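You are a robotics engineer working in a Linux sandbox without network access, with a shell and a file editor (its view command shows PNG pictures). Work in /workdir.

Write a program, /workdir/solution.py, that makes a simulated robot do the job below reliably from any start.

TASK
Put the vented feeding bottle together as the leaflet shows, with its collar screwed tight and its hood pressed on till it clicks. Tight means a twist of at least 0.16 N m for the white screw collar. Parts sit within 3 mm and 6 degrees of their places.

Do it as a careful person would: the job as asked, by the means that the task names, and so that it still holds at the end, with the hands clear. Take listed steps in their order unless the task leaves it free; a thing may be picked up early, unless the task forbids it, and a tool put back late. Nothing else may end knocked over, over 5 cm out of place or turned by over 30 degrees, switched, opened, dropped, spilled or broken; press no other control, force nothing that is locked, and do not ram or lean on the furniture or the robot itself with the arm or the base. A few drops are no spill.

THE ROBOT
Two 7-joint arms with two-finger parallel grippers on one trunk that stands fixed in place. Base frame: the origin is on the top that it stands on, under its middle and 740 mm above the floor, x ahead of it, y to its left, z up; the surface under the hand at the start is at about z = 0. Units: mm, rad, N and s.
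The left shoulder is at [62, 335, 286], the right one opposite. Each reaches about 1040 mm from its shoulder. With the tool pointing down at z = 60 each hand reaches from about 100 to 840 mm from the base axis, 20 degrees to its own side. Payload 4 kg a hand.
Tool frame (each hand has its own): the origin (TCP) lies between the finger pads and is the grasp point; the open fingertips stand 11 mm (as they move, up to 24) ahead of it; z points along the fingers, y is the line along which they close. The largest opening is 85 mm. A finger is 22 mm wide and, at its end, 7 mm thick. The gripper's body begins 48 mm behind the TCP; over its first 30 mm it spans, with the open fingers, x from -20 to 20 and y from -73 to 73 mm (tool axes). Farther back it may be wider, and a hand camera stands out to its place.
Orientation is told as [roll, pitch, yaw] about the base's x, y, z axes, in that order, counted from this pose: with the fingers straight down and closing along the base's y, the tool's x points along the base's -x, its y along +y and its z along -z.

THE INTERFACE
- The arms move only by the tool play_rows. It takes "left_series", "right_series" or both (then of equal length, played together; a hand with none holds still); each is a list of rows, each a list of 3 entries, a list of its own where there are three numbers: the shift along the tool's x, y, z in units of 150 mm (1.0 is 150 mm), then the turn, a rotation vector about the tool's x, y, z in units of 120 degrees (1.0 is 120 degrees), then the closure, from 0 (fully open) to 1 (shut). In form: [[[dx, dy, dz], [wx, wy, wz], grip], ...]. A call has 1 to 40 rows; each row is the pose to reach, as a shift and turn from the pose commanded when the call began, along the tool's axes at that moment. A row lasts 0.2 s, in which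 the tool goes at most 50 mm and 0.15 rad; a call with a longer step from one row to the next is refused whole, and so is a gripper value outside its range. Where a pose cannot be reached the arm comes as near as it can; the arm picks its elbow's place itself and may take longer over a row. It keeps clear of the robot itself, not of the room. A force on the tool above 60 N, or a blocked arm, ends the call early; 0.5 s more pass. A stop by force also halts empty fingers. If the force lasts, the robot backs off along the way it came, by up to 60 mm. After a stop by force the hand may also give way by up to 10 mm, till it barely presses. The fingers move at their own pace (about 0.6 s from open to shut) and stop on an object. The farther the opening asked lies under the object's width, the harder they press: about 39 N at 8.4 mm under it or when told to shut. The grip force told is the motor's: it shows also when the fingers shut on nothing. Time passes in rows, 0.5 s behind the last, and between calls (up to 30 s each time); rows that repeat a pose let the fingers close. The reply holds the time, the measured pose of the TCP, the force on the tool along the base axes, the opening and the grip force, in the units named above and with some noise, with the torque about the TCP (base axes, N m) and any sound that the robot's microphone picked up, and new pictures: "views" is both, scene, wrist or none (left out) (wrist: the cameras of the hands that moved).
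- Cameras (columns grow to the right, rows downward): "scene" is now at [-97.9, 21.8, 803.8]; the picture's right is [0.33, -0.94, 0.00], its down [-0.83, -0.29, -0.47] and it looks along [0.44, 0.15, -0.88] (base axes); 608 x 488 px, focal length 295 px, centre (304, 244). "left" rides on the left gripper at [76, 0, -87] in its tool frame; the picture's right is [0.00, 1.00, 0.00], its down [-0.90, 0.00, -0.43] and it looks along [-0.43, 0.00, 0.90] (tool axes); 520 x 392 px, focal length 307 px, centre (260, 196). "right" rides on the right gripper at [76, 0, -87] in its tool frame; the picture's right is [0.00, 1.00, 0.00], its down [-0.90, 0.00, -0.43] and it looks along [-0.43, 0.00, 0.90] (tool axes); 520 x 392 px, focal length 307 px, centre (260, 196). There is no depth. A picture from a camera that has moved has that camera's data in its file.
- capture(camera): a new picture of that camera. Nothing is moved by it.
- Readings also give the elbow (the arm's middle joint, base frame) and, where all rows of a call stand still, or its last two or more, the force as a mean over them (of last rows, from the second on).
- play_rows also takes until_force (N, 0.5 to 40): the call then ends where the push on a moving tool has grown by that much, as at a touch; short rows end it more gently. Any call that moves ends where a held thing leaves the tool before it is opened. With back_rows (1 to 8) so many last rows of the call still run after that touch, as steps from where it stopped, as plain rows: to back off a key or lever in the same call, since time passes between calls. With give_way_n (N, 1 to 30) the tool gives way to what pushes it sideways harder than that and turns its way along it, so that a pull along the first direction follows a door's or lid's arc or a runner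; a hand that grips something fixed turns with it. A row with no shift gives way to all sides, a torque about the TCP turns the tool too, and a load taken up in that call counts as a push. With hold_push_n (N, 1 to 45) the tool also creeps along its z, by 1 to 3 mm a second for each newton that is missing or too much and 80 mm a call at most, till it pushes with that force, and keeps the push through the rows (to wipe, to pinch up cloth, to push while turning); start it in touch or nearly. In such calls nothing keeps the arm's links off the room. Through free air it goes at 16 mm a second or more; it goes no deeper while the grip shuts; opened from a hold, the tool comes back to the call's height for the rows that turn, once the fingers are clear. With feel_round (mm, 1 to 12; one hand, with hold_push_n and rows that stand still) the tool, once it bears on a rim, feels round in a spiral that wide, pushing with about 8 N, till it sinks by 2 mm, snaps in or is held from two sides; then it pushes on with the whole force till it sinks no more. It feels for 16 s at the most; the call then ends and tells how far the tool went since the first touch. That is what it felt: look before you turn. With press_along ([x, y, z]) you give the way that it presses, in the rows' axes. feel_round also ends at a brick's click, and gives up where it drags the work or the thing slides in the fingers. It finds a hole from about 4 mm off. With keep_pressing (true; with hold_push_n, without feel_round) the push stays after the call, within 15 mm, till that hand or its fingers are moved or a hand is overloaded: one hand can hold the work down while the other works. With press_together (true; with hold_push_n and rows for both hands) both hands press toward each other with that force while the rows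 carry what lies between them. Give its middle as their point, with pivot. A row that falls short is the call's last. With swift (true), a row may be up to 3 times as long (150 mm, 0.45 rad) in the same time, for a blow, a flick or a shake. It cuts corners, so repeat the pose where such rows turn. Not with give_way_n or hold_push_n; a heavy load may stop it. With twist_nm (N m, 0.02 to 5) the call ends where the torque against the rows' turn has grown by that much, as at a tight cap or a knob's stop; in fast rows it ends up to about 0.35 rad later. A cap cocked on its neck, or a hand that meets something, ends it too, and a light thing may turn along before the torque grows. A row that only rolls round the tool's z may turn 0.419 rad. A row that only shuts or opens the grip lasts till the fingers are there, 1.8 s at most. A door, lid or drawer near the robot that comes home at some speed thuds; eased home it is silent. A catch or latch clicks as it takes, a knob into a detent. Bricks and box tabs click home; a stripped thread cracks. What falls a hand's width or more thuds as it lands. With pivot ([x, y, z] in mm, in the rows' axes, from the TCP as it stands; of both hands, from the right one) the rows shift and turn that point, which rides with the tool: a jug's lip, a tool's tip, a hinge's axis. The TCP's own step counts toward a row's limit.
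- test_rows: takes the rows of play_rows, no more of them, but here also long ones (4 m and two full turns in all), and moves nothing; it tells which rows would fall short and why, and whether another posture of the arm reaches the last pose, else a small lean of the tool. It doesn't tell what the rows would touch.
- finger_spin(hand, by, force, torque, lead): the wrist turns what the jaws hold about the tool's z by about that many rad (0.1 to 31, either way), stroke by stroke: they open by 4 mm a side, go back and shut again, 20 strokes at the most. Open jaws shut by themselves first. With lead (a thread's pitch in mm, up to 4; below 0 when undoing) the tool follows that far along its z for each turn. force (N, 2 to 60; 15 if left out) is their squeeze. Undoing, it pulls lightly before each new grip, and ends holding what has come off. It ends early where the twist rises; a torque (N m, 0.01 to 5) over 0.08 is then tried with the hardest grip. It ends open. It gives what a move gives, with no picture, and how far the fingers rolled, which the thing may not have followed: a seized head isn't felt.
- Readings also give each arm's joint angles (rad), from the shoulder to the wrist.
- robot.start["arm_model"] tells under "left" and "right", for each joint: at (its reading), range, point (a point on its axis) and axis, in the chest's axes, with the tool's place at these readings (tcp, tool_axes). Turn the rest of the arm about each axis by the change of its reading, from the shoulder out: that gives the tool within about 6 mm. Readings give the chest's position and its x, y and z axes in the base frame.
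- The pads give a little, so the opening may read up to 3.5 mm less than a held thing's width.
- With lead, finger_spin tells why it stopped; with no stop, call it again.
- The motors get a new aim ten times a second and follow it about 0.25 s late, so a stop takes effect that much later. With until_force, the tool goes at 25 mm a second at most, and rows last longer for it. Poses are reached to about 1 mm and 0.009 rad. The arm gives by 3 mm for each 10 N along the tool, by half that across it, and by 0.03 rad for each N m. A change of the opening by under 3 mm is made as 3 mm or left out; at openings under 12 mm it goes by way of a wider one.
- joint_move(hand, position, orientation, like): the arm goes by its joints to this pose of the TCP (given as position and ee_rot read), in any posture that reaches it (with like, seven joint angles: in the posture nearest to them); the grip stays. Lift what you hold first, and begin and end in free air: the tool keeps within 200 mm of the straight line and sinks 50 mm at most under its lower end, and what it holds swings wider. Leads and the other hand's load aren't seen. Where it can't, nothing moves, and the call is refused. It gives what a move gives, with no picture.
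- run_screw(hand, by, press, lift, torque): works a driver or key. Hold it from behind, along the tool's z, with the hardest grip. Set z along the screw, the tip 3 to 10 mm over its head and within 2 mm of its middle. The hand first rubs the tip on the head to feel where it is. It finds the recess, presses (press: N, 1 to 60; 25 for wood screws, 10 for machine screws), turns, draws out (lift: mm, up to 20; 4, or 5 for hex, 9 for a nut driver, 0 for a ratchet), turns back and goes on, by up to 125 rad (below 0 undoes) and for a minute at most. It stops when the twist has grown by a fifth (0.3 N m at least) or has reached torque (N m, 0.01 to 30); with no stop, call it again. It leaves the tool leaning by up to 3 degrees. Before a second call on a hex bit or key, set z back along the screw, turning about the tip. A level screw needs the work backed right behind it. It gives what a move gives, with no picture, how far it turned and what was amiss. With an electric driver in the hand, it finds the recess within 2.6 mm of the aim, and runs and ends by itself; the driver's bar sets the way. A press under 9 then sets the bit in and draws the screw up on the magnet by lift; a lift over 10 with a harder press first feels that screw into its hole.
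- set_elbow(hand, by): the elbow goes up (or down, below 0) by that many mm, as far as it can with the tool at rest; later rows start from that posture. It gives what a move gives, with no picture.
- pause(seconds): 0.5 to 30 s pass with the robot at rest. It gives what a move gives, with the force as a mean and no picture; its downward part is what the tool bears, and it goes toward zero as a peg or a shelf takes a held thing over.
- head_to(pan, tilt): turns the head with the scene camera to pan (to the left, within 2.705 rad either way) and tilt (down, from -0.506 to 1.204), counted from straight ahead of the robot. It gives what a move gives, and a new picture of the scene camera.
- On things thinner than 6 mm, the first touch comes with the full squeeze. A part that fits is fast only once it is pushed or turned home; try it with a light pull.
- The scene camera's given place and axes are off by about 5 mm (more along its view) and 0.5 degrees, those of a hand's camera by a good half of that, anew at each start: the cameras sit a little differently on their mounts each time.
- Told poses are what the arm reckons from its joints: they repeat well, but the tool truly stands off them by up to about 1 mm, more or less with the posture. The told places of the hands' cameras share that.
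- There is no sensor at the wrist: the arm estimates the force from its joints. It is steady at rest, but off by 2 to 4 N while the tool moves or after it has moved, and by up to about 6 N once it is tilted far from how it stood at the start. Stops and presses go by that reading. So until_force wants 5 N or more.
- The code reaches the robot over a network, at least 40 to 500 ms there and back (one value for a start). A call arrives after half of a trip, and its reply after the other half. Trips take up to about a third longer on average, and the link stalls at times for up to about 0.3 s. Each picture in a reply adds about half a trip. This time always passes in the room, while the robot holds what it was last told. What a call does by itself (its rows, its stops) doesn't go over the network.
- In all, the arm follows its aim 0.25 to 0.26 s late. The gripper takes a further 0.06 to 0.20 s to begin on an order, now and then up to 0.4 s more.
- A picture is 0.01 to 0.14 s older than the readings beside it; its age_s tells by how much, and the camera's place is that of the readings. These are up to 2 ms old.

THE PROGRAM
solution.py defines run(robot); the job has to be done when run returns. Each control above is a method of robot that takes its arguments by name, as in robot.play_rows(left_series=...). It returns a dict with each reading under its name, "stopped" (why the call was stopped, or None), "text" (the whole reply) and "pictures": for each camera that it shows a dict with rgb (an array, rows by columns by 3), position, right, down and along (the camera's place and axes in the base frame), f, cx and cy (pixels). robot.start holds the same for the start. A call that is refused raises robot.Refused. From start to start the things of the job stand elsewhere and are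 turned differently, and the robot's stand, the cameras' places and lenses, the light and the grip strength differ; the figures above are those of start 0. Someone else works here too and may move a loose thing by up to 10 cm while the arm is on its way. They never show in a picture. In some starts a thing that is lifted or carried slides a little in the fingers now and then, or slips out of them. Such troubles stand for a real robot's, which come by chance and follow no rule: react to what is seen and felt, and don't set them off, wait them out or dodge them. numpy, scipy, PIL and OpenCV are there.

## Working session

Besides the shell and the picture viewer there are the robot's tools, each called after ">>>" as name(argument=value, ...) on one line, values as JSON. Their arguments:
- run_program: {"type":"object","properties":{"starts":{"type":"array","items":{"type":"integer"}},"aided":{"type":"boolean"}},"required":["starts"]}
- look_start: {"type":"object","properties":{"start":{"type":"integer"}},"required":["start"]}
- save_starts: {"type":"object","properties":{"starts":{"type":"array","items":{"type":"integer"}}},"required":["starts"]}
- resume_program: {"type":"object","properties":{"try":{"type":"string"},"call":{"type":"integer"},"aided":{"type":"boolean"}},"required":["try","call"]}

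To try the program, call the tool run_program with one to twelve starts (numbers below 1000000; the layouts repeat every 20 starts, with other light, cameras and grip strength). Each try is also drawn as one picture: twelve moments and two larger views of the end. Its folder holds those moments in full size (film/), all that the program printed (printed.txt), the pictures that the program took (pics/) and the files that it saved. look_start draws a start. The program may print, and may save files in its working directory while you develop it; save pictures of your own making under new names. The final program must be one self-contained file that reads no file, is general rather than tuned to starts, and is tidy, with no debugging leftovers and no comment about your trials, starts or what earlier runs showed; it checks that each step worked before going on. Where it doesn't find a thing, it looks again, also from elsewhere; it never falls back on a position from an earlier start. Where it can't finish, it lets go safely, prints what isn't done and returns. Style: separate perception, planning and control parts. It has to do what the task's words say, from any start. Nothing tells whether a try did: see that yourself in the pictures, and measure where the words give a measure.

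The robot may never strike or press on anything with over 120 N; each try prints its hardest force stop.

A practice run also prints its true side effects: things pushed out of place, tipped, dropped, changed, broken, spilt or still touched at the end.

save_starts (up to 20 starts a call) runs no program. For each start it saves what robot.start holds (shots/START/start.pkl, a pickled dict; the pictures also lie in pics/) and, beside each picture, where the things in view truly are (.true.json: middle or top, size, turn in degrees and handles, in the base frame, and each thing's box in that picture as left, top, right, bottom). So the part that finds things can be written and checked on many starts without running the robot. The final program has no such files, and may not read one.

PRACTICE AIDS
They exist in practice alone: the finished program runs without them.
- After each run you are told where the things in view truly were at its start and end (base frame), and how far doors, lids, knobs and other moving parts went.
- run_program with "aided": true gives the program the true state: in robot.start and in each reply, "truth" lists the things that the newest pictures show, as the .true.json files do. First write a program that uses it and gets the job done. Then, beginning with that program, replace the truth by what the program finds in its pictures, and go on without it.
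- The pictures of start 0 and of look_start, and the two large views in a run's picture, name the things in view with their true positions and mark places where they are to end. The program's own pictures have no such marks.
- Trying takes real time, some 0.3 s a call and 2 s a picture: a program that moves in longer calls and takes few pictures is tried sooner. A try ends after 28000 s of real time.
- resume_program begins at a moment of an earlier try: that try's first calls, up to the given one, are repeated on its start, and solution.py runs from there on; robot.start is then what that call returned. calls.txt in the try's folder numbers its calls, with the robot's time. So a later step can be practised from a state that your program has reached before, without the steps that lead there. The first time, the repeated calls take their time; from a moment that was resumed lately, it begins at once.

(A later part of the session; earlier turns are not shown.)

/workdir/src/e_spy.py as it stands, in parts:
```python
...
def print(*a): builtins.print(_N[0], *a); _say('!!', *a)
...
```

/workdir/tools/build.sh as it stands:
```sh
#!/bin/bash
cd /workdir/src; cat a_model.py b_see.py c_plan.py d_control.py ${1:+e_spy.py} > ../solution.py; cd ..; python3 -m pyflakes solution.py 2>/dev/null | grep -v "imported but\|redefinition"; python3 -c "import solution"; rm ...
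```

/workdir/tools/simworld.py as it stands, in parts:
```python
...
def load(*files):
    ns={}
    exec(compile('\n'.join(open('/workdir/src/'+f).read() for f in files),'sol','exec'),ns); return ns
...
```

```bash
cd /workdir; sed -n 330,620p src/b_see.py; cat src/e_spy.py
```

```text
def grid_over(low, high, step):
    xs, ys = (np.arange(a, b + step / 2, step) for a, b in zip(low, high))
    return np.array([[x, y, 0.0] for x in xs for y in ys])


def search(views, members, area, others=(), count=4, loose=False):
    """The best fits of the members [(part, pose)], given about the origin, anywhere in the area."""
    tile, part = 66.0, members[0][0]
    shifts = grid_over([-30, -30], [30, 30], 6.0)
    peaks = []
    for centre in grid_over(area[0], area[1], tile):
        middle = centre + members[0][1].at(part.height * 0.8)
        seeing = [view for view in views if view.shows(middle + 25 * np.vstack([np.eye(3), -np.eye(3)])).any()]
        if part in TINTS and not any(view.tint_near(part, middle, tile) for view in seeing):
            continue
        totals, points = np.zeros(len(shifts)), 0
        for view in seeing:
            blur = min(2.5 * 2 ** round(np.log2(max(0.4 * 4 * view.focal / np.linalg.norm(middle - view.camera.p), 1))), 10)
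            for member, pose in members:
                outline = Outline(view, member, Pose(pose.foot + centre, pose.axis), spacing=7.0)
                if len(outline.points):
                    totals += outline.total(outline.points + shifts[:, None], blur)
                    points += len(outline.points)
        peaks.append((totals.max() / (points + 40), centre + shifts[totals.argmax()]))
    fits, tried, freedoms = [], [], level_freedoms(10.0) + turning_freedoms(members[0][1]) * loose
    for _, place in sorted(peaks, key=lambda peak: -peak[0]):
        if len(tried) < count and all(np.linalg.norm(place - earlier) > 20 for earlier in tried):
            tried.append(place)
            moved = [(member, Pose(pose.foot + place, pose.axis)) for member, pose in members]
            fits.append(fit(views, moved, freedoms, others))
    return fits


def board_of(leaflet):
    """The frame of the leaning sheet: x along its foot, z up the sheet."""
    return Frame(leaflet.p, leaflet.R @ turn([-np.arctan2(LEAFLET_LEAN, LEAFLET_HEIGHT), 0, 0]))


def leaflet_scores(views, placings, blur, density):
    """How well the leaflet's border shows at each placing (x, y, yaw)."""
    along_, up = np.array([LEAFLET_WIDTH, 0, 0]), np.array([0, LEAFLET_LEAN, LEAFLET_HEIGHT])
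    shares = (np.arange(density) + 0.5)[:, None] / density
    local = np.vstack([(shares - 0.5) * along_ + k * up for k in (0, 1)] + [shares * up + k * along_ for k in (-0.5, 0.5)])
    runs = np.repeat(unit(np.array([along_, up])), 2 * density, axis=0)
    axes = turn(placings[:, 2:] * UP).astype(np.float32)
    points = np.einsum("nij,kj->nki", axes, local) + (placings * [1, 1, 0])[:, None]
    tangents = np.einsum("nij,kj->nki", axes, runs)
    return sum(view.response(None, points, tangents, 0, blur).mean(axis=1) for view in views) / len(views)


def find_leaflet(views, parts_middle):
    """The leaflet's frame and score; it stands near the parts and faces them."""
    placings = np.array([[*(parts_middle + back * heading(yaw + np.pi / 2) + aside * heading(yaw))[:2], yaw]
                         for yaw in np.radians(np.arange(0, 360, 4)) for back in range(70, 440, 16)
                         for aside in range(-288, 289, 24)])
    scores = np.concatenate([leaflet_scores(views, chunk, 7.0, 5) for chunk in np.array_split(placings, 20)])
    best, tried = (0.0, None), []
    for placing in placings[np.argsort(-scores)[:400]]:
        if len(tried) < 12 and all(np.abs((placing - earlier) / [40, 40, 0.15]).max() > 1 for earlier in tried):
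            tried.append(placing)
            for blur in (7.0, 2.5):
                simplex = placing + np.vstack([np.zeros(3), np.diag([1.5, 1.5, 0.006]) * blur])
                result = minimize(lambda x: -leaflet_scores(views, x[None], blur, 24)[0], placing, method="Nelder-Mead",
                                  options=dict(initial_simplex=simplex, xatol=0.5, fatol=1e-3))
                placing = result.x
            best = max(best, (-result.fun, Frame(placing * [1, 1, 0], turn(UP * placing[2]))), key=lambda b: b[0])
    return best


class Calibration:
    """How a hand's camera sits off its told place, from series of views of things that stood still."""
    SPREAD = np.array([3.0, 3.0, 5.0, 0.005, 0.005, 0.005])
    MOST_MISFIT = 25.0          # that one more sighting may add

    def __init__(self):
        self.mount, self.misfit = np.zeros(6), 0.0
        self.heights = []       # for each thing, the height expected and how far that may be off
        self.sightings = []     # the thing's number, the camera's told place and axes, the point as it saw it
        self.before = None

    def begin(self, height, spread):
        self.before = self.mount, self.misfit, list(self.heights), list(self.sightings)
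        self.heights.append((height, spread))

    def forget(self):
        """Drops the latest series."""
        self.mount, self.misfit, self.heights, self.sightings = self.before

    def add(self, view, point):
        """Takes a sighting of the latest thing. Returns its place, or None where the sightings disagree."""
        seen = (point - view.camera.p) @ view.camera.R
        self.sightings.append((len(self.heights) - 1, view.told.p, view.told.R, seen))
        things, eyes, axes, seen = (np.array(column) for column in zip(*self.sightings))
        heights, spreads = np.array(self.heights).T
        ranges = np.linalg.norm(seen, axis=1, keepdims=True)
        rays = np.einsum("nij,nj->ni", axes, seen / ranges)

        def points(mount):
            return eyes + np.einsum("nij,nj->ni", axes, mount[:3] + seen @ turn(mount[3:]).T)

        def misses(unknowns):
            mount, places = unknowns[:6], unknowns[6:].reshape(-1, 3)
            off = points(mount) - places[things]
            deep = (off * rays).sum(axis=1, keepdims=True)
            errors = np.hstack([(off - deep * rays) / (0.25 + ranges / 1000), deep / (ranges / 110) ** 2]).ravel()
            softened = errors / np.sqrt((1 + np.hypot(1, errors)) / 2)
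            return np.r_[softened, mount / self.SPREAD, (places[:, 2] - heights) / spreads]

        places = np.zeros((len(heights), 3))
        places[things] = points(self.mount)
        best = least_squares(misses, np.r_[self.mount, places.ravel()], x_scale=np.r_[self.SPREAD, np.full(places.size, 3.0)])
        if 2 * best.cost > self.misfit + self.MOST_MISFIT:
            return None
        self.mount, self.misfit = best.x[:6], 2 * best.cost
        last = points(self.mount)[-1]
        return last + rays[-1] * (best.x[-1] - last[2]) / rays[-1, 2]


class Eyes:
    """Keeps the world up to date with what the views show."""
    LEAST_SCORE = {BOTTLE: 0.42, TUBE: 0.38, PLUG: 0.38, TEAT: 0.42, COLLAR: 0.33, HOOD: 0.33}

    def __init__(self, world):
        self.world = world
        self.cameras = {side: Calibration() for side in SIDES}

    def prepare(self, *views):
        for view in views:
            view.correct(self.cameras[view.side].mount)
            view.board = self.world.leaflet and board_of(self.world.leaflet)

    def plain(self, part, found):
        return found.score >= self.LEAST_SCORE[part] and found.sights >= 0.35 and found.coloured

    def outstanding(self, thing, fits):
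        """The best of the fits that have room, if it is clearly better than those elsewhere."""
        fits = [found for found in fits if found.coloured and self.world.has_room(thing, found.pose)]
        best = max(fits, key=lambda found: found.weight * (1.08 if found.pose.stands else 1.0), default=None)
        rivals = [found.weight for found in fits if np.linalg.norm(found.pose.at(thing.tips) - best.pose.at(thing.tips)) > 35]
        return best if best and best.weight > 1.2 * max(rivals, default=0.0) else None

    def discover(self, part, views, area=TABLE):
        """Adds a part to the world, if that lacks it and the views show it standing in the area."""
        world = self.world
        if part not in world.places:
            members = [(part, Pose(UP * TRAY_FLOOR * (part is not BOTTLE)))]
            found = self.outstanding(part, search(views, members, area, world.others(part), count=6))
            if found and found.weight > 0.24:
                world.places[part] = world.homes[part] = found.pose

    def survey(self, views):
        """Adds to the world what it lacks, and returns the names of what is still missing."""
        world = self.world
        self.prepare(*views)
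        for part in (PLUG, TEAT, TUBE, HOOD, COLLAR):       # the most telling colours first
            self.discover(part, views)
        if TUBE in world.places:
            world.places[STAND] = world.places[TUBE]
        feet = np.array([world.places[part].foot[:2] for part in ORDER if part in world.places])
        if len(feet):
            score, leaflet = find_leaflet(views, np.r_[feet.mean(axis=0), 0.0])
            world.leaflet = leaflet if score > 0.12 else None
            self.prepare(*views)
        if len(feet) == len(ORDER):
            self.discover(BOTTLE, views, (feet.min(axis=0) - 100, feet.max(axis=0) + 100))
            self.discover(BOTTLE, views)
        return [part.name for part in (BOTTLE,) + ORDER if part not in world.places] + ["leaflet"] * (not world.leaflet)

    def locate(self, thing, views, place, reach, held=()):
        """Looks for the bottle, or for a loose part, within reach of a place. Tells whether it was found."""
        world = self.world
        self.prepare(*views)
        area = np.clip([place[:2] - reach, place[:2] + reach], TABLE[0] - 100, TABLE[1] + 100)
        others = world.others(thing) + list(held)
        if thing is BOTTLE:
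            members = [(part, pose.shifted(-world.places[BOTTLE].foot)) for part, pose in world.members(BOTTLE)]
            fits = search(views, members, area, others)
        else:
            members = [(thing, None)]
            fits = [found for pose in resting_poses(thing)
                    for found in search(views, [(thing, pose)], area, others, count=2 if pose.lies else 4, loose=True)]
        found, (top, pose) = self.outstanding(thing, fits), members[0]
        if found is None or not self.plain(top, found):
            return False
        if np.hypot(*(found.pose.foot - place)[:2]) > 125 and found.sights < 1.3:     # one view may show a drawing
            return False
        world.places[thing] = Pose(found.pose.foot - pose.foot) if thing is BOTTLE else found.pose
        return True

    def locate_on_top(self, part, views, reach):
        """Looks whether a lost part lies on top of the bottle, and notes its pose if so."""
        world = self.world
        world.fitted.append(part)
        found = self.locate(BOTTLE, views, world.places[BOTTLE].foot, reach)
        world.fitted.remove(part)
        pose = found and self.inspect(part, views)
        if pose:
            world.places[part] = pose
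        return bool(pose)

    def has_moved(self, view):
        """Whether a view from the side plainly shows the bottle elsewhere than it was."""
        world = self.world
        self.prepare(view)
        was = world.places[BOTTLE].foot
        members = [(part, pose.shifted(-was)) for part, pose in world.members(BOTTLE)] + [(BOTTLE, Pose(np.zeros(3)))]
        found = self.outstanding(BOTTLE, search([view], members, (was[:2] - 130, was[:2] + 130)))
        if not found or not self.plain(COLLAR, found):
            return False
        shift, ray = found.poses[-1].foot - was, unit((was - view.camera.p) * [1, 1, 0])
        return abs(shift @ ray) > 30 or abs(np.cross(shift, ray)[2]) > 12

    def begin(self, thing, side):
        """Starts a series of measurements of a thing that stands still."""
        part, pose = self.world.members(thing)[0]
        self.cameras[side].begin(pose.at(part.tips)[2], 2.0 if thing is BOTTLE or thing in self.world.disturbed else 0.5)

    def measure(self, thing, view):
        """Refines the thing's place, and the camera's with it. Tells whether the thing is still there."""
        world = self.world
        self.prepare(view)
        members = world.members(thing)
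        part, pose = members[0]
        ray = unit(pose.at(part.tips) - view.camera.p)
        across = unit(np.cross(ray, view.camera.R[:, 0]))
        freedoms = [Freedom(across, 6.0, 12.0), Freedom(np.cross(ray, across), 6.0, 12.0), Freedom(ray, 5.0)]
        loose = thing in world.disturbed
        found = fit([view], members, freedoms + turning_freedoms(pose) * loose, world.others(thing))
        camera = self.cameras[view.side]
        place = camera.add(view, found.pose.at(part.tips)) if self.plain(part, found) else None
        if place is None:
            camera.forget()
        elif thing is BOTTLE:
            world.places[thing] = Pose(place * [1, 1, 0])
        else:
            axis = found.pose.axis if found.pose.tilt > np.radians(3.5) else UP
            world.places[thing] = Pose(place - part.tips * axis, axis)
        return place is not None

    def fit_held(self, part, view, pose, tilting=False):
        """A held part's pose in the tool frame, or None where it doesn't show."""
        self.prepare(view)
        x, y, z = view.frame.R.T
        freedoms = [Freedom(x, 4.0, 9.0), Freedom(z, 4.0, 9.0), Freedom(y, 1.0)]
        freedoms += [Freedom(y, 0.07, 0.15, turns=True)] * tilting
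        squash = min(view.opening / part.width, 1.0) if part is TEAT else 1.0
        found = fit([view], [(part, pose.carried_by(view.frame))], freedoms, squash=squash)
        return found.pose.within(view.frame) if found.coloured and found.score > 0.75 * self.LEAST_SCORE[part] else None

    def take_up(self, part, view):
        """The load of a hand that has just shut on a part, and thereby centred it."""
        origin = self.world.places[part]
        pose = origin.within(view.frame)
        seen = self.fit_held(part, view, pose.shifted([0, -pose.at(part.tips)[1], 0]))
        if seen is None:
            return None
        off = seen.foot - pose.foot
        return Load(part, origin, pose.shifted(off * [0, 1, 0]), np.clip(off * [1, 0, 1], -2.5, 2.5))

    def follow(self, load, view):
        """Notes how the load has slid or turned in the fingers. Tells whether it is still seen there."""
        part, expected = load.part, load.pose.shifted(load.bias)
        seen = self.fit_held(part, view, expected, tilting=True)
        turned = seen is not None and angle_between(seen.axis, expected.axis) > np.radians(3.0)
        if seen is not None and not turned:
            seen = self.fit_held(part, view, expected)
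        if seen is None:
            return False
        slide, ray = seen.at(part.tips) - expected.at(part.tips), unit(expected.at(part.tips) - CAMERA_PLACE)
        if turned or abs(slide @ ray) > 3.0 or abs(np.cross(slide, ray)[1]) > 0.9:
            load.pose = seen.shifted(-load.bias)
        else:
            load.pose = load.pose.shifted(slide * [0, 1, 0])
        return True

    def inspect(self, part, views):
        """The pose of a part that should be on the bottle, or None where it isn't seen there."""
        world = self.world
        self.prepare(*views)
        x, y, _ = np.eye(3)
        freedoms = [Freedom(x, 3.0, 9.0), Freedom(y, 3.0, 9.0), Freedom(UP, 3.0, 9.0),
                    Freedom(x, 0.03, turns=True), Freedom(y, 0.03, turns=True)]
        others = [(TEAT, world.seat_of(TEAT))] * (part is COLLAR)
        seat = world.seat_of(part)
        found = fit(views, [(part, seat)], freedoms, others)
        return found.pose if self.plain(part, found) and found.pose.foot[2] > seat.foot[2] - 9 else None


# ---------------------------------------------------------------- development spy
import pickle, builtins, traceback, sys, time
np.set_printoptions(precision=1, suppress=True, linewidth=190)
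_trace = open('trace.txt', 'w', buffering=1)
_KEY = {"bottle": "bottle", "vent tube": "tube", "vent plug": "plug", "teat": "teat", "screw collar": "collar", "hood": "hood"}
_T, _LOG, _J, _N = {}, [], [], [0]
def _say(*a): builtins.print('%3d' % _N[0], *a, file=_trace)
def print(*a): builtins.print(_N[0], *a); _say('!!', *a)
def _true(part):
    t = _T.get(_KEY[part.name])
    return None if t is None else np.array(t["centre"]) - UP * (0.5 if part.height % 2 else 0)
def _err(part, pose):
    t = _true(part)
    return '' if t is None or not pose else 'err %s tilt %.1f/%s' % (pose.at(part.height / 2) - t, np.degrees(pose.tilt), _T[_KEY[part.name]]['tilt'])
def _wrap(cls, name, after):
    f = getattr(cls, name)
    def g(self, *a, **k):
        r = f(self, *a, **k); after(self, r, *a, **k); return r
    setattr(cls, name, g)
def _called(link, reply, control, **k):
    _N[0] += 1
    link.now = {t["name"].split()[-1]: t for t in reply.get("truth", [])}; _T.update(link.now)
    for l in reply["text"].splitlines():
        if 'heard' in l or control == 'finger_spin' and ('rolled' in l or 'strokes' in l or 'stopped' in l) or 'reach' in l: _say('   ', control, l[:150])
_wrap(Link, 'call', _called)
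def _looked(hand, view):
    import copy
    _LOG.append(dict(tag=[f.name for f in traceback.extract_stack()[-5:-2]], n=_N[0], part=None, picture=view.picture, side=view.side, opening=view.opening,
                     now=hand.link.now, T=dict(_T), p=view.frame.p, R=view.frame.R, mount=_J[0].eyes.cameras[view.side].mount.copy(), fitted=len(_J[0].world.fitted)))
_wrap(Hand, 'look', _looked)
_fit, _last = fit, []
def fit(*a, **k):
    r = _fit(*a, **k); _last[:] = [r]; return r
def _sc(): return '%.2f/%.1f%s' % (_last[0].score, _last[0].sights, '' if _last[0].coloured else ' NOCOL') if _last else ''
_wrap(Eyes, 'survey', lambda e, r, v: _say('survey', r, *[p.name[-4:] + _err(p, q)[3:].split('tilt')[0] for p, q in e.world.places.items() if p is not STAND]))
def _outs(e, r, thing, fits):
    _last[:] = [r] if r else []
    fits = sorted([f for f in fits if f.coloured and e.world.has_room(thing, f.pose)], key=lambda f: -f.weight)
    if not r or len(fits) > 1 and r.weight < 1.3 * fits[1].weight and (thing is not BOTTLE or np.linalg.norm(fits[1].pose.foot - r.pose.foot) > 20):
        _say('  rivals', thing.name, *['%s/%.0f %.2f' % (f.pose.at(thing.tips)[:2].round(), np.degrees(f.pose.tilt), f.weight) for f in fits[:5]])
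_wrap(Eyes, 'outstanding', _outs)
_wrap(Eyes, 'locate', lambda e, r, thing, *a: _say('locate', thing.name, r, _sc(), _err(*e.world.members(thing)[0]) if thing in e.world.places else ''))
_wrap(Planner, 'righting', lambda p, r, part, sh: _say('righting', part.name, r[0] and (r[0].side, r[0].frame.p, r[0].frame.R[:, 2], r[1][-1].p, r[1][-1].R[:, 2])))
_wrap(Eyes, 'measure', lambda e, r, thing, v: _say('measure', v.side[0], thing.name, r, _sc(), _err(*e.world.members(thing)[0]), e.cameras[v.side].mount[:3], 'misfit %+.1f' % _mis(e.cameras[v.side])))
_m = {}
def _mis(c):
    d = c.misfit - _m.get(id(c), 0); _m[id(c)] = c.misfit; return d
_wrap(Hand, 'take_hold', lambda h, r, part: None if r else _say('take_hold failed', h.opening, h.read('finger_force')))
_wrap(Eyes, 'has_moved', lambda e, r, v: _say('has_moved', r, _sc()))
_wrap(Eyes, 'take_up', lambda e, r, part, v: _say('take_up', part.name, _sc(), v.opening, _J[0].working.read('finger_force'), r and r.pose.at(part.tips), r and r.bias))
_fh = []
_wrap(Eyes, 'fit_held', lambda e, r, part, v, pose, tilting=False: _fh.append(r and np.r_[r.at(part.tips) - pose.at(part.tips), np.degrees(r.axis - pose.axis)[0]]))
_wrap(Eyes, 'follow', lambda e, r, load, v: _say('follow', load.part.name, r, _sc(), *_fh[-2:], _err(load.part, load.pose.carried_by(v.frame)), v.opening, _J[0].working.read('finger_force')))
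_wrap(Eyes, 'inspect', lambda e, r, part, v: _say('inspect', part.name, _sc(), r and r.at(part.tips) - e.world.seat_of(part).at(part.tips), _err(part, r)))
def _felt(hand, r, goal, force=TOUCH):
    w = _J[0].world
    _say('  feel', force, r, 'z %.1f' % hand.frame.p[2], 'seat %s' % (hand.load.pose.carried_by(hand.frame).foot - w.seat_of(hand.load.part).foot) if hand.load else 'goal %s' % (hand.frame.p - goal.p))
_wrap(Hand, 'feel', _felt)
_wrap(Job, '__init__', lambda j, r, robot: _J.append(j))
_run = run
def run(robot):
    try:
        _run(robot)
    finally:
        _say('end t', _J[0].link.readings['t'])
        pickle.dump(_LOG, open("log.pkl", "wb"))
```

```bash
cd /workdir; export OMP_NUM_THREADS=1 OPENBLAS_NUM_THREADS=1; tools/build.sh spy
```

```text
1840 solution.py
```

>>> run_program(starts=[25,28,20,24,26,30,31,33], aided=true)

```text
start 25: the program ran to its end; ended at 495 s after 224 calls; force stops 0; side effects: none; picture: runs/030_start25/film.png
truly, at the start (base frame, mm): wide-neck feeding bottle middle [130.0, 130.0, 63.0], turned -78.0 degrees; blue vent tube middle [201.0, 337.0, 65.0], turned -89.0 degrees; green vent plug middle [187.0, 266.0, 13.0], turned -89.0 degrees; yellow latex teat middle [189.0, -4.0, 25.0], turned -65.0 degrees; white screw collar middle [248.0, -52.0, 21.0], turned -65.0 degrees; blue teat hood middle [246.0, -128.0, 25.0], turned -65.0 degrees; feeding bottle leaflet middle [508.0, 105.0, 133.0], turned -93.0 degrees; teat parts tray middle [231.0, -60.0, 7.0], turned -65.0 degrees; vent parts tray middle [191.0, 302.0, 32.0], turned -89.0 degrees
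truly, at the end (base frame, mm): wide-neck feeding bottle middle [127.0, 131.0, 63.0], turned -79.0 degrees; yellow latex teat middle [128.0, 131.0, 156.0], turned 145.0 degrees; white screw collar middle [127.0, 131.0, 131.0], turned -65.0 degrees; blue teat hood middle [127.0, 131.0, 163.0], turned -63.0 degrees; vent parts tray middle [191.0, 301.0, 32.0], turned -89.0 degrees; teat parts tray middle [231.0, -59.0, 7.0], turned -65.0 degrees
140 Another attempt is needed: the bottle has been moved.
223 The bottle is put together: the collar is tight and the hood has clicked.

start 28: the program ran to its end; ended at 777 s after 330 calls; force stops 0; side effects: none; picture: runs/030_start28/film.png
truly, at the start (base frame, mm): wide-neck feeding bottle middle [227.0, 65.0, 63.0], turned -84.0 degrees; blue vent tube middle [276.0, 252.0, 65.0], turned -98.0 degrees; green vent plug middle [252.0, 184.0, 13.0], turned -98.0 degrees; yellow latex teat middle [232.0, -45.0, 25.0], turned -104.0 degrees; white screw collar middle [247.0, -119.0, 21.0], turned -104.0 degrees; blue teat hood middle [199.0, -176.0, 25.0], turned -104.0 degrees; feeding bottle leaflet middle [504.0, 76.0, 133.0], turned -84.0 degrees; vent parts tray middle [261.0, 218.0, 32.0], turned -98.0 degrees; teat parts tray middle [230.0, -114.0, 7.0], turned -104.0 degrees
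truly, at the end (base frame, mm): wide-neck feeding bottle middle [226.0, 66.0, 63.0], turned -84.0 degrees; yellow latex teat middle [226.0, 66.0, 156.0], turned -105.0 degrees; white screw collar middle [226.0, 66.0, 131.0], turned -104.0 degrees; blue teat hood middle [226.0, 66.0, 163.0], turned -105.0 degrees; vent parts tray middle [261.0, 219.0, 32.0], turned -98.0 degrees; feeding bottle leaflet middle [504.0, 76.0, 133.0], turned -84.0 degrees; teat parts tray middle [230.0, -114.0, 7.0], turned -104.0 degrees
61 Another attempt is needed: the vent plug is not where it was.
159 Another attempt is needed: the vent plug doesn't come to stand.
329 The bottle is put together: the collar is tight and the hood has clicked.

start 20: the program ran to its end; ended at 449 s after 208 calls; force stops 0; side effects: none; picture: runs/030_start20/film.png
truly, at the start (base frame, mm): wide-neck feeding bottle middle [239.0, 134.0, 63.0], turned -76.0 degrees; blue vent tube middle [266.0, 330.0, 65.0], turned -88.0 degrees; green vent plug middle [254.0, 260.0, 13.0], turned -88.0 degrees; yellow latex teat middle [282.0, -1.0, 25.0], turned -122.0 degrees; white screw collar middle [274.0, -76.0, 21.0], turned -122.0 degrees; blue teat hood middle [210.0, -116.0, 25.0], turned -122.0 degrees; feeding bottle leaflet middle [561.0, 109.0, 133.0], turned -73.0 degrees; teat parts tray middle [259.0, -66.0, 7.0], turned -122.0 degrees; vent parts tray middle [257.0, 295.0, 32.0], turned -88.0 degrees
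truly, at the end (base frame, mm): wide-neck feeding bottle middle [237.0, 133.0, 63.0], turned -76.0 degrees; yellow latex teat middle [237.0, 134.0, 156.0], turned -128.0 degrees; white screw collar middle [237.0, 133.0, 130.0], turned 170.0 degrees; blue teat hood middle [237.0, 133.0, 162.0], turned -122.0 degrees; vent parts tray middle [257.0, 295.0, 32.0], turned -88.0 degrees; teat parts tray middle [259.0, -66.0, 7.0], turned -122.0 degrees; feeding bottle leaflet middle [561.0, 109.0, 133.0], turned -73.0 degrees
207 The bottle is put together: the collar is tight and the hood has clicked.

start 24: the program ran to its end; ended at 511 s after 216 calls; force stops 0; side effects: none; picture: runs/030_start24/film.png
truly, at the start (base frame, mm): wide-neck feeding bottle middle [225.0, 123.0, 63.0], turned -121.0 degrees; blue vent tube middle [246.0, 331.0, 65.0], turned -69.0 degrees; green vent plug middle [258.0, 260.0, 13.0], turned -69.0 degrees; yellow latex teat middle [258.0, 17.0, 25.0], turned -98.0 degrees; white screw collar middle [282.0, -55.0, 21.0], turned -98.0 degrees; blue teat hood middle [240.0, -118.0, 25.0], turned -98.0 degrees; feeding bottle leaflet middle [534.0, 17.0, 133.0], turned -88.0 degrees; teat parts tray middle [264.0, -53.0, 7.0], turned -98.0 degrees; vent parts tray middle [250.0, 295.0, 32.0], turned -69.0 degrees
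truly, at the end (base frame, mm): wide-neck feeding bottle middle [224.0, 122.0, 63.0], turned -122.0 degrees; yellow latex teat middle [224.0, 122.0, 156.0], turned -102.0 degrees; white screw collar middle [224.0, 122.0, 131.0], turned -98.0 degrees; blue teat hood middle [224.0, 122.0, 163.0], turned -105.0 degrees; vent parts tray middle [250.0, 295.0, 32.0], turned -69.0 degrees; teat parts tray middle [264.0, -53.0, 7.0], turned -98.0 degrees; feeding bottle leaflet middle [534.0, 17.0, 133.0], turned -88.0 degrees
215 The bottle is put together: the collar is tight and the hood has clicked.

start 26: the program ran to its end; ended at 594 s after 231 calls; force stops 0; side effects: none; picture: runs/030_start26/film.png
truly, at the start (base frame, mm): wide-neck feeding bottle middle [234.0, 103.0, 63.0], turned -82.0 degrees; blue vent tube middle [228.0, 280.0, 65.0], turned -87.0 degrees; green vent plug middle [216.0, 210.0, 13.0], turned -87.0 degrees; yellow latex teat middle [240.0, 1.0, 25.0], turned -93.0 degrees; white screw collar middle [269.0, -68.0, 21.0], turned -93.0 degrees; blue teat hood middle [232.0, -134.0, 25.0], turned -93.0 degrees; feeding bottle leaflet middle [508.0, 165.0, 133.0], turned -75.0 degrees; teat parts tray middle [251.0, -67.0, 7.0], turned -93.0 degrees; vent parts tray middle [220.0, 245.0, 32.0], turned -87.0 degrees
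truly, at the end (base frame, mm): wide-neck feeding bottle middle [238.0, 102.0, 63.0], turned -88.0 degrees; yellow latex teat middle [238.0, 102.0, 156.0], turned -44.0 degrees; white screw collar middle [238.0, 102.0, 131.0], turned -99.0 degrees; blue teat hood middle [238.0, 102.0, 163.0], turned -87.0 degrees; vent parts tray middle [220.0, 245.0, 32.0], turned -87.0 degrees; feeding bottle leaflet middle [508.0, 165.0, 133.0], turned -75.0 degrees; teat parts tray middle [251.0, -67.0, 7.0], turned -93.0 degrees
190 Another attempt is needed: the hood is not where it was.
230 The bottle is put together: the collar is tight and the hood has clicked.

start 30: the program ran to its end; ended at 592 s after 252 calls; force stops 0; side effects: none; picture: runs/030_start30/film.png
truly, at the start (base frame, mm): wide-neck feeding bottle middle [244.0, 10.0, 63.0], turned -89.0 degrees; blue vent tube middle [220.0, 213.0, 65.0], turned -55.0 degrees; green vent plug middle [248.0, 146.0, 13.0], turned -55.0 degrees; yellow latex teat middle [256.0, -92.0, 25.0], turned -86.0 degrees; white screw collar middle [293.0, -158.0, 21.0], turned -86.0 degrees; blue teat hood middle [264.0, -228.0, 25.0], turned -86.0 degrees; feeding bottle leaflet middle [490.0, -96.0, 133.0], turned -96.0 degrees; teat parts tray middle [275.0, -159.0, 7.0], turned -86.0 degrees; vent parts tray middle [232.0, 178.0, 32.0], turned -55.0 degrees
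truly, at the end (base frame, mm): wide-neck feeding bottle middle [245.0, 9.0, 63.0], turned -89.0 degrees; yellow latex teat middle [244.0, 9.0, 156.0], turned -86.0 degrees; white screw collar middle [245.0, 9.0, 131.0], turned -86.0 degrees; blue teat hood middle [245.0, 9.0, 163.0], turned -86.0 degrees; feeding bottle leaflet middle [490.0, -96.0, 133.0], turned -96.0 degrees; vent parts tray middle [232.0, 178.0, 32.0], turned -55.0 degrees; teat parts tray middle [275.0, -159.0, 7.0], turned -86.0 degrees
64 Another attempt is needed: the vent plug is not where it was.
251 The bottle is put together: the collar is tight and the hood has clicked.

start 31: the program ran to its end; ended at 490 s after 222 calls; force stops 0; side effects: none; picture: runs/030_start31/film.png
truly, at the start (base frame, mm): wide-neck feeding bottle middle [220.0, 60.0, 63.0], turned -90.0 degrees; blue vent tube middle [295.0, 239.0, 65.0], turned -104.0 degrees; green vent plug middle [263.0, 175.0, 13.0], turned -104.0 degrees; yellow latex teat middle [252.0, -42.0, 25.0], turned -80.0 degrees; white screw collar middle [297.0, -103.0, 21.0], turned -80.0 degrees; blue teat hood middle [276.0, -176.0, 25.0], turned -80.0 degrees; feeding bottle leaflet middle [510.0, -4.0, 133.0], turned -95.0 degrees; teat parts tray middle [279.0, -107.0, 7.0], turned -80.0 degrees; vent parts tray middle [277.0, 207.0, 32.0], turned -104.0 degrees
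truly, at the end (base frame, mm): wide-neck feeding bottle middle [219.0, 58.0, 63.0], turned -89.0 degrees; yellow latex teat middle [219.0, 58.0, 156.0], turned 11.0 degrees; white screw collar middle [219.0, 58.0, 131.0], turned -79.0 degrees; blue teat hood middle [219.0, 58.0, 163.0], turned -80.0 degrees; vent parts tray middle [277.0, 207.0, 32.0], turned -104.0 degrees; teat parts tray middle [279.0, -107.0, 7.0], turned -80.0 degrees; feeding bottle leaflet middle [510.0, -4.0, 133.0], turned -95.0 degrees
221 The bottle is put together: the collar is tight and the hood has clicked.

start 33: the program ran to its end; ended at 550 s after 227 calls; force stops 0; side effects: none; picture: runs/030_start33/film.png
truly, at the start (base frame, mm): wide-neck feeding bottle middle [197.0, 8.0, 63.0], turned -102.0 degrees; blue vent tube middle [293.0, 186.0, 65.0], turned -98.0 degrees; green vent plug middle [268.0, 119.0, 13.0], turned -98.0 degrees; yellow latex teat middle [239.0, -99.0, 25.0], turned -104.0 degrees; white screw collar middle [254.0, -173.0, 21.0], turned -104.0 degrees; blue teat hood middle [206.0, -231.0, 25.0], turned -104.0 degrees; feeding bottle leaflet middle [542.0, -35.0, 133.0], turned -84.0 degrees; vent parts tray middle [278.0, 153.0, 32.0], turned -98.0 degrees; teat parts tray middle [237.0, -169.0, 7.0], turned -104.0 degrees
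truly, at the end (base frame, mm): wide-neck feeding bottle middle [197.0, 7.0, 63.0], turned -102.0 degrees; yellow latex teat middle [196.0, 7.0, 156.0], turned -127.0 degrees; white screw collar middle [197.0, 7.0, 131.0], turned -103.0 degrees; blue teat hood middle [197.0, 7.0, 163.0], turned -102.0 degrees; vent parts tray middle [278.0, 153.0, 32.0], turned -98.0 degrees; teat parts tray middle [237.0, -169.0, 7.0], turned -104.0 degrees; feeding bottle leaflet middle [542.0, -35.0, 133.0], turned -84.0 degrees
187 Another attempt is needed: the hood is not where it was.
226 The bottle is put together: the collar is tight and the hood has clicked.
```

```bash
cd /workdir; sed -n 1,140p runs/030_start28/trace.txt | cut -c1-220
```

```text
 19 survey [] plug [-5.  5.  0.]  teat [-2.5  2.4  0. ]  tube [-2.   2.5  0. ]  hood [-2.8  2.1  0. ]  llar [-2.1  2.4  0. ]  ttle [-3.2  4.1  0. ] 
 22 measure r vent tube True 0.98/0.9 err [ 0.9 -1.5 -0. ] tilt 0.0/0 [-0.   0.2 -0.9] misfit +0.1
 24 measure r vent tube True 1.01/0.9 err [ 0.1  0.3 -0. ] tilt 0.0/0 [-1.5 -0.1 -1.3] misfit +0.4
 26 measure r vent tube True 1.02/0.9 err [-0.2  0.3 -0. ] tilt 0.0/0 [-1.7 -0.1 -1.2] misfit +0.1
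 29 measure r vent tube True 0.92/0.8 err [-0.   0.3 -0. ] tilt 0.0/0 [-1.8  0.  -1.9] misfit +0.2
 32   feel 7.0 False z 136.7 goal [-0.2  0.4 -0.3]
 33 measure r vent tube True 0.83/0.8 err [ 0.   0.2 -0. ] tilt 0.0/0 [-2.2  0.  -3.4] misfit +1.4
 36 take_up vent tube 0.54/1.0 44.8 25.0 [ 0.1 -0.2 21.8] [-0.6 -0.   0.9]
 39 follow vent tube True 0.77/0.9 [ 0.1 -0.1 -0.2 -0.2] [-0.  -0.1 -0.1 -0. ] err [-0.1  0.9  0.1] tilt 0.1/1 44.8 24.0
 39 locate bottle True 0.78/1.0 err [0.2 0.3 0. ] tilt 0.0/0
 42 follow vent tube True 0.72/0.9 [-0.7 -0.2  0.2  1.7] [-0.1 -0.2 -0.4 -0. ] err [-0.   0.2  0.2] tilt 0.1/1 44.8 24.6
 45   feel 6.0 True z 147.0 seat [-0.3 -0.1  2.2]
 46   feel 12.0 True z 147.2 seat [0.2 0.8 2.4]
 47   feel 24.0 True z 147.1 seat [0.8 0.9 2.3]
 51 inspect vent tube 0.79/1.0 [-0.2  0.7 -0.2] err [ 0.2  0.2 -0.2] tilt 0.5/0
 55 measure r vent plug True 0.80/1.0 err [-0.4  1.1  0. ] tilt 0.0/0 [-2.2  0.  -3.3] misfit +0.0
 57 measure r vent plug True 0.81/1.0 err [-0.1  0.9  0. ] tilt 0.0/0 [-2.3  0.1 -3.1] misfit +0.7
 60   feel 7.0 False z 37.1 goal [-0.5 -0.8 -0.8]
 61 measure r vent plug False 0.16/0.9 NOCOL err [ -6.1 -29.1   0. ] tilt 0.0/0 [-2.2  0.  -3.4] misfit -0.8
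 61 !! Another attempt is needed: the vent plug is not where it was.
 65   rivals vent plug [260. 214.]/177 0.41 [258. 214.]/1 0.38
 65 locate vent plug True 0.83/1.0 err [ 2.   0.5 -2. ] tilt 177.0/0
 66 locate bottle True 0.64/0.7 err [0.1 0.2 0. ] tilt 0.0/0
 66 righting vent plug ('right', array([260.6, 214.3,  27.8]), array([-0.,  0., -1.]), array([ 391.8, -338.7,   28. ]), array([-0.1,  0.5, -0.9]))
 70 measure r vent plug True 0.83/0.9 err [ 1.7  1.2 -1.5] tilt 176.4/0 [-2.2  0.1 -3.2] misfit +0.5
 72 measure r vent plug True 0.80/0.9 err [ 1.6  1.5 -1.2] tilt 175.7/0 [-2.1  0.2 -3. ] misfit +0.4
 75   feel 7.0 False z 28.5 goal [ 0.7 -0.2 -0.2]
 76 measure r vent plug True 0.83/0.8 err [ 1.4  1.3 -1.6] tilt 175.5/0 [-2.   0.1 -3.2] misfit +0.4
 85   feel 6.0 True z 27.2 seat [ 163.1 -402.5 -105.8]
 89   rivals vent plug [ 392. -332.]/177 0.47 [ 391. -328.]/1 0.42
 89 locate vent plug True 0.95/1.0 err [ 1.  -5.7  2. ] tilt 176.5/0
 89 righting vent plug ('right', array([ 388.1, -343.1,   26.8]), array([ 0.2,  0.7, -0.7]), array([ 590.2, -346.9,   29.1]), array([ 0.4,  0.7, -0.5]))
 93 measure r vent plug True 0.76/1.0 err [-2.9 -8.7  0.7] tilt 177.7/0 [-2.   0.1 -3.4] misfit +2.4
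 95 measure r vent plug True 0.59/1.0 err [-1.5 -4.3 -1.1] tilt 177.1/0 [-2.   0.1 -3.7] misfit +5.7
 98   feel 7.0 False z 23.8 goal [-0.6  0.6  0. ]
 99 measure r vent plug True 0.43/1.0 err [-0.4  0.7 -1.2] tilt 173.1/0 [-2.3 -0.3 -4. ] misfit +6.2
108   feel 6.0 True z 30.8 seat [ 372.7 -403.1 -106.6]
115 locate vent plug True 0.95/1.0 err [-0.5 -0.2  2. ] tilt 179.2/180
115 righting vent plug ('right', array([ 588.9, -344.3,   28.2]), array([ 0.1, -0.2, -1. ]), array([ 538.5, -339.4,   29.8]), array([ 0.1,  0.5, -0.9]))
118 measure r vent plug True 0.90/1.0 err [ 0.  -0.   1.9] tilt 178.9/180 [-2.3 -0.3 -4. ] misfit +0.0
120 measure r vent plug True 0.94/1.0 err [ 0.3 -0.4  1.4] tilt 179.4/180 [-2.3 -0.2 -4.1] misfit +0.6
123   feel 7.0 False z 27.7 goal [ 0.4 -0.3  0.1]
124 measure r vent plug True 0.87/1.0 err [ 0.3 -0.2  0.8] tilt 178.2/180 [-2.2 -0.2 -4.2] misfit +0.4
131   feel 6.0 True z 29.2 seat [ 312.9 -401.3 -106.5]
135 locate vent plug True 1.02/1.0 err [-0.1 -2.5  2. ] tilt 176.9/180
135 righting vent plug ('right', array([ 537.2, -327. ,   26.9]), array([ 0.2,  0.7, -0.7]), array([ 590.4, -347. ,   29.1]), array([ 0.4,  0.7, -0.5]))
139 measure r vent plug True 0.87/1.0 err [-0.2 -2.3  1.5] tilt 177.3/180 [-2.2 -0.2 -4.2] misfit +0.2
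141 measure r vent plug True 0.84/1.0 err [0.8 0.  0.2] tilt 176.2/180 [-2.2 -0.1 -4.3] misfit +1.3
144   feel 7.0 False z 25.1 goal [0.1 0.6 0.2]
145 measure r vent plug True 0.67/1.0 err [1.4 1.3 0.2] tilt 177.0/180 [-2.1 -0.3 -4.4] misfit +0.8
152   feel 6.0 True z 28.9 seat [ 369.1 -403.9 -109. ]
159   rivals vent plug [ 584. -341.]/178 0.41 [ 584. -340.]/1 0.40
159 locate vent plug True 0.80/1.0 err [ 0.1 -0.7  2.4] tilt 1.0/0
159 !! Another attempt is needed: the vent plug doesn't come to stand.
160   rivals vent plug [ 584. -341.]/178 0.41 [ 584. -340.]/1 0.40
160 locate vent plug True 0.79/1.0 err [ 0.2 -0.7  2.4] tilt 0.9/0
161   rivals bottle
161 locate bottle False  err [0.1 0.2 0. ] tilt 0.0/0
164 locate bottle True 0.76/0.9 err [-0.7  0.5  0. ] tilt 0.0/0
167 measure r vent plug True 0.75/1.0 err [ 0.6 -0.4  2.3] tilt 0.0/0 [-2.1 -0.3 -4.4] misfit +0.0
169 measure r vent plug True 0.71/1.0 err [1.2 0.  1.7] tilt 0.0/0 [-2.  -0.1 -4.5] misfit +1.8
172   feel 7.0 False z 34.9 goal [-0.3 -0.  -0.6]
173 measure r vent plug True 0.69/0.8 err [ 1.1 -0.   1.1] tilt 0.0/0 [-2.  -0.  -4.5] misfit +0.9
176 take_up vent plug 0.59/0.7 23.6 40.6 [ 0.2 -0.4 24.1] [ 0. -0.  0.]
179 follow vent plug True 0.64/0.7 [-1.1  0.2  1.5  0.5] [-1.   0.1  1.3  0. ] err [0.5 0.2 0.9] tilt 0.1/0 23.6 40.6
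179 locate bottle True 0.92/0.7 err [0.2 0.1 0. ] tilt 0.0/0
182 follow vent plug True 0.63/0.7 [-0.7 -0.1  1.1  0.3] [-0.6 -0.1  1.1  0. ] err [ 1.  -0.3  0.9] tilt 0.1/0 23.6 40.2
185   feel 6.0 True z 166.9 seat [-0.4 -0.6  5.8]
186   feel 18.0 True z 164.6 seat [0.2 0.4 3.5]
187   feel 36.0 True z 162.1 seat [0.1 0.6 1. ]
191 inspect vent plug 0.69/1.0 [-0.9  0.5  0. ] err [0.3 0.6 0. ] tilt 0.3/0
200 measure l teat True 0.80/1.0 err [ 3.7 -1.   0. ] tilt 0.0/0 [-0.  -0.4  2.2] misfit +0.5
202 measure l teat True 0.77/1.0 err [0.3 0.1 0. ] tilt 0.0/0 [1.5 1.7 4.1] misfit +1.2
204 measure l teat True 0.85/1.0 err [0.3 0.  0. ] tilt 0.0/0 [1.5 1.7 4.6] misfit +0.1
207 measure l teat True 0.89/1.0 err [-0.  -0.1  0. ] tilt 0.0/0 [1.  1.4 5.6] misfit +0.8
210   feel 7.0 False z 31.2 goal [ 0.1  0.4 -0.6]
211 measure l teat True 0.86/1.0 err [0.2 0.  0. ] tilt 0.0/0 [1.1 1.4 5.6] misfit +0.0
214 take_up teat 0.75/0.8 30.8 4.9 [-0.1  0.4 22.8] [ 0.3  0.  -0. ]
217 follow teat True 0.78/0.8 [-0.5 -0.2  0.4  0.5] [-0.6 -0.3  0.5  0. ] err [-0.2  0.3  0.3] tilt 0.0/0 30.8 4.4
217 locate bottle True 0.85/0.7 err [0.1 0.3 0. ] tilt 0.0/0
220 follow teat True 0.80/0.8 [-0.2 -0.1  0.5  0.4] [-0.2 -0.1  0.7  0. ] err [-0.5 -0.1  0.3] tilt 0.0/0 30.8 5.1
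223   feel 6.0 True z 171.6 seat [ 0.2 -0.5  8.3]
225   feel 6.0 True z 160.6 goal [0.3 0.3 5.3]
229 inspect teat 0.85/1.0 [ 0.4 -0.4 -1.1] err [-0.5 -0.2 -0.6] tilt 0.4/0
233 measure l screw collar True 0.70/1.0 err [-0.1  0.   0. ] tilt 0.0/0 [1.1 1.4 5.6] misfit +0.1
235 measure l screw collar True 0.68/1.0 err [-0.2 -0.2  0. ] tilt 0.0/0 [1.1 1.5 5.7] misfit +0.2
238   feel 7.0 False z 34.5 goal [ 0.4 -0.2 -0.5]
239 measure l screw collar True 0.57/1.0 err [ 0.2 -0.1  0. ] tilt 0.0/0 [1.3 1.3 5.6] misfit +0.8
242 take_up screw collar 0.54/1.0 58.0 34.7 [-0.2  0.1 19.8] [-0.6 -0.   0.6]
245 follow screw collar True 0.42/1.0 [ 0.2  0.1 -0.3  0.9] [-0.1  0.1 -0.1  0. ] err [-0.6  0.2 -0.6] tilt 0.1/0 58.0 34.5
245 locate bottle True 0.74/0.7 err [-0.7 -0.4  0.5] tilt 0.0/0
248 follow screw collar True 0.49/1.0 [ 0.9  0.1 -0.4  0.9] [ 0.6  0.1 -0.1 -0. ] err [-0.5  0.3  0. ] tilt 0.1/0 58.0 34.2
251   feel 6.0 True z 150.9 seat [-0.9  0.5  0.1]
255 inspect screw collar 0.64/0.9 [-1.6  0.8  0.1] err [-0.4 -0.6  0.1] tilt 0.4/0
263   rivals bottle [158. -54.]/0 0.03 [255. -62.]/0 0.03 [203. -58.]/0 0.03 [73. 34.]/0 0.02
263 has_moved False 
266   feel 7.0 False z 60.1 goal [-0.3  0.9  0.1]
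273 measure l bottle True 0.57/0.7 err [-0.5  0.3  0. ] tilt 0.0/0 [1.3 1.3 5.6] misfit +0.0
275 measure l bottle True 0.57/0.7 err [-0.9  0.1  0. ] tilt 0.0/0 [1.2 1.3 5.5] misfit +0.8
278   feel 7.0 False z 151.1 goal [-0.1  0.   0.1]
279 measure l bottle True 0.42/0.6 err [-1.2  0.2  0. ] tilt 0.0/0 [1.1 1.3 5.5] misfit +0.7
280     finger_spin fingers rolled: 12.497
280     finger_spin strokes: 6
280     finger_spin stopped: the twist at the wrist rose to the torque asked for
283 inspect screw collar 0.58/0.8 [ 0.6 -0.4  0.5] err [-0.6 -0.2  0.5] tilt 0.4/0
298 measure l hood True 0.62/1.0 err [-0.5 -0.8 -0. ] tilt 0.0/0 [1.1 1.3 5.4] misfit +0.1
300 measure l hood True 0.61/1.0 err [-0.2 -0.9 -0.1] tilt 0.0/0 [1.1 1.4 5.4] misfit +0.4
303   feel 7.0 False z 35.5 goal [-0.2 -0.4  0.1]
304 measure l hood True 0.63/1.0 err [ 0.5 -0.9 -0.3] tilt 0.0/0 [1.  1.6 5.1] misfit +2.9
307 take_up hood 0.61/1.0 53.2 31.7 [ 0.9  0.5 20.9] [-1.5  0.   1. ]
310 follow hood True 0.68/1.0 [ 0.4 -0.2  0.4 -1.6] [ 0.5 -0.1  0.2 -0. ] err [ 0.4 -0.2 -0.6] tilt 0.0/0 53.2 30.8
310 locate bottle True 0.55/0.7 err [ 0.3 -1.   0. ] tilt 0.0/0
313 follow hood True 0.72/1.0 [-0.1 -0.1  0.2 -1.3] [ 0.  -0.2 -0.   0. ] err [-0.2 -0.5 -0.3] tilt 0.1/0 53.2 31.8
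316   feel 6.0 True z 174.6 seat [ 0.  -0.   0.2]
320 inspect hood 0.72/1.0 [-1.3  0.4 -1. ] err [-1.1  0.4 -1.5] tilt 0.6/0
322 measure l bottle True 0.60/0.6 err [-1.3  0.4 -0.5] tilt 0.0/0 [1.  1.6 5.1] misfit +0.1
325   feel 6.0 True z 209.1 goal [ 0.3 -0.3  5.6]
326     play_rows heard: snap
326   feel 40.0 True z 207.9 goal [ 0.4 -1.  26.8]
329 inspect hood 0.74/1.0 [-0.2  0.2 -2.4] err [-1.4  0.4 -1.9] tilt 0.7/0
329 !! The bottle is put together: the collar is tight and the hood has clicked.
330 end t 777.0
```

```bash
cd /workdir; cat tools/ns.py; cat tools/dev.py; python3 - <<'E'
import pickle
L=pickle.load(open('runs/030_start28/log.pkl','rb'))
print([(l['n'],l['tag'][-1]) for l in L if 55<l['n']<175])
E
```

```text
import sys; sys.path.insert(0,'/workdir/tools')
from logv import *
# ns.py cols scale RUN:n,n RUN:n ...
it=[]
for a in sys.argv[3:]:
    r,ns=a.split(':'); L=load(r)
    for n in ns.split(','):
        e=L[int(n[1:])] if n[0]=='i' else min(L,key=lambda e:abs(e['n']-int(n))); im=e['picture']['rgb'].astype(float); im=np.clip(im*min(2.5,225/np.percentile(im,99)),0,255).astype(np.uint8)
        it.append((f"{r} {e['n']} {e['tag'][-1]}",im))
sheet(it,cols=int(sys.argv[1]),sc=float(sys.argv[2]))
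import sys,time; sys.path.insert(0,'/workdir/tools')
import simworld, logv
from logv import load,sheet
from layouts import layout,start
S=simworld.load('a_model.py','b_see.py','c_plan.py'); globals().update({k:v for k,v in S.items() if not k.startswith('__')})
np.set_printoptions(precision=2,suppress=True,linewidth=170)
KEY={BOTTLE:'bottle',TUBE:'tube',PLUG:'plug',TEAT:'teat',COLLAR:'collar',HOOD:'hood'}
BY={p.name:p for p in KEY}
RUNS=['19']+['20_%d'%s for s in (0,1,2,4,5,7,8,9,12,15,17,18)]
def view(e): return View(e['picture'],e['side'],None if e['p'] is None else Frame(e['p'],e['R']),e['opening'])
def true(e,part):
    t=e['T'][KEY[part]]; return Pose(np.array(t['centre'])-UP*(part.height/2+(0.5 if part.height%2 else 0)))
def overlay(v,pts,sc=4,pad=14,size=None,gain=None):
    px=v.project(pts); c=(px.min(0)+px.max(0))/2; h=(px.max(0)-px.min(0)).max()/2+pad
    if size: sc=size/(2*h)
    M=np.array([[-sc,0,sc*(c[0]+h)],[0,-sc,sc*(c[1]+h)]]); n=size or int(2*h*sc)
    im=cv2.warpAffine(v.rgb,M,(n,n),flags=cv2.INTER_CUBIC); im=np.clip(im*(gain or 200/np.percentile(im,98)),0,255).astype(np.uint8)
    for p in px@M[:,:2].T+M[:,2]: cv2.circle(im,tuple(np.round(p*8).astype(int)),7,(255,0,0),-1,cv2.LINE_AA,3)
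    return im
[(57, 'measure'), (61, 'measure'), (65, 'searching'), (66, 'searching'), (70, 'measure'), (72, 'measure'), (76, 'measure'), (89, 'searching'), (93, 'measure'), (95, 'measure'), (99, 'measure'), (115, 'views_from'), (118, 'measure'), (120, 'measure'), (124, 'measure'), (135, 'searching'), (139, 'measure'), (141, 'measure'), (145, 'measure'), (159, 'views_from'), (160, 'searching'), (161, 'searching'), (164, 'views_from'), (167, 'measure'), (169, 'measure'), (173, 'measure')]
```

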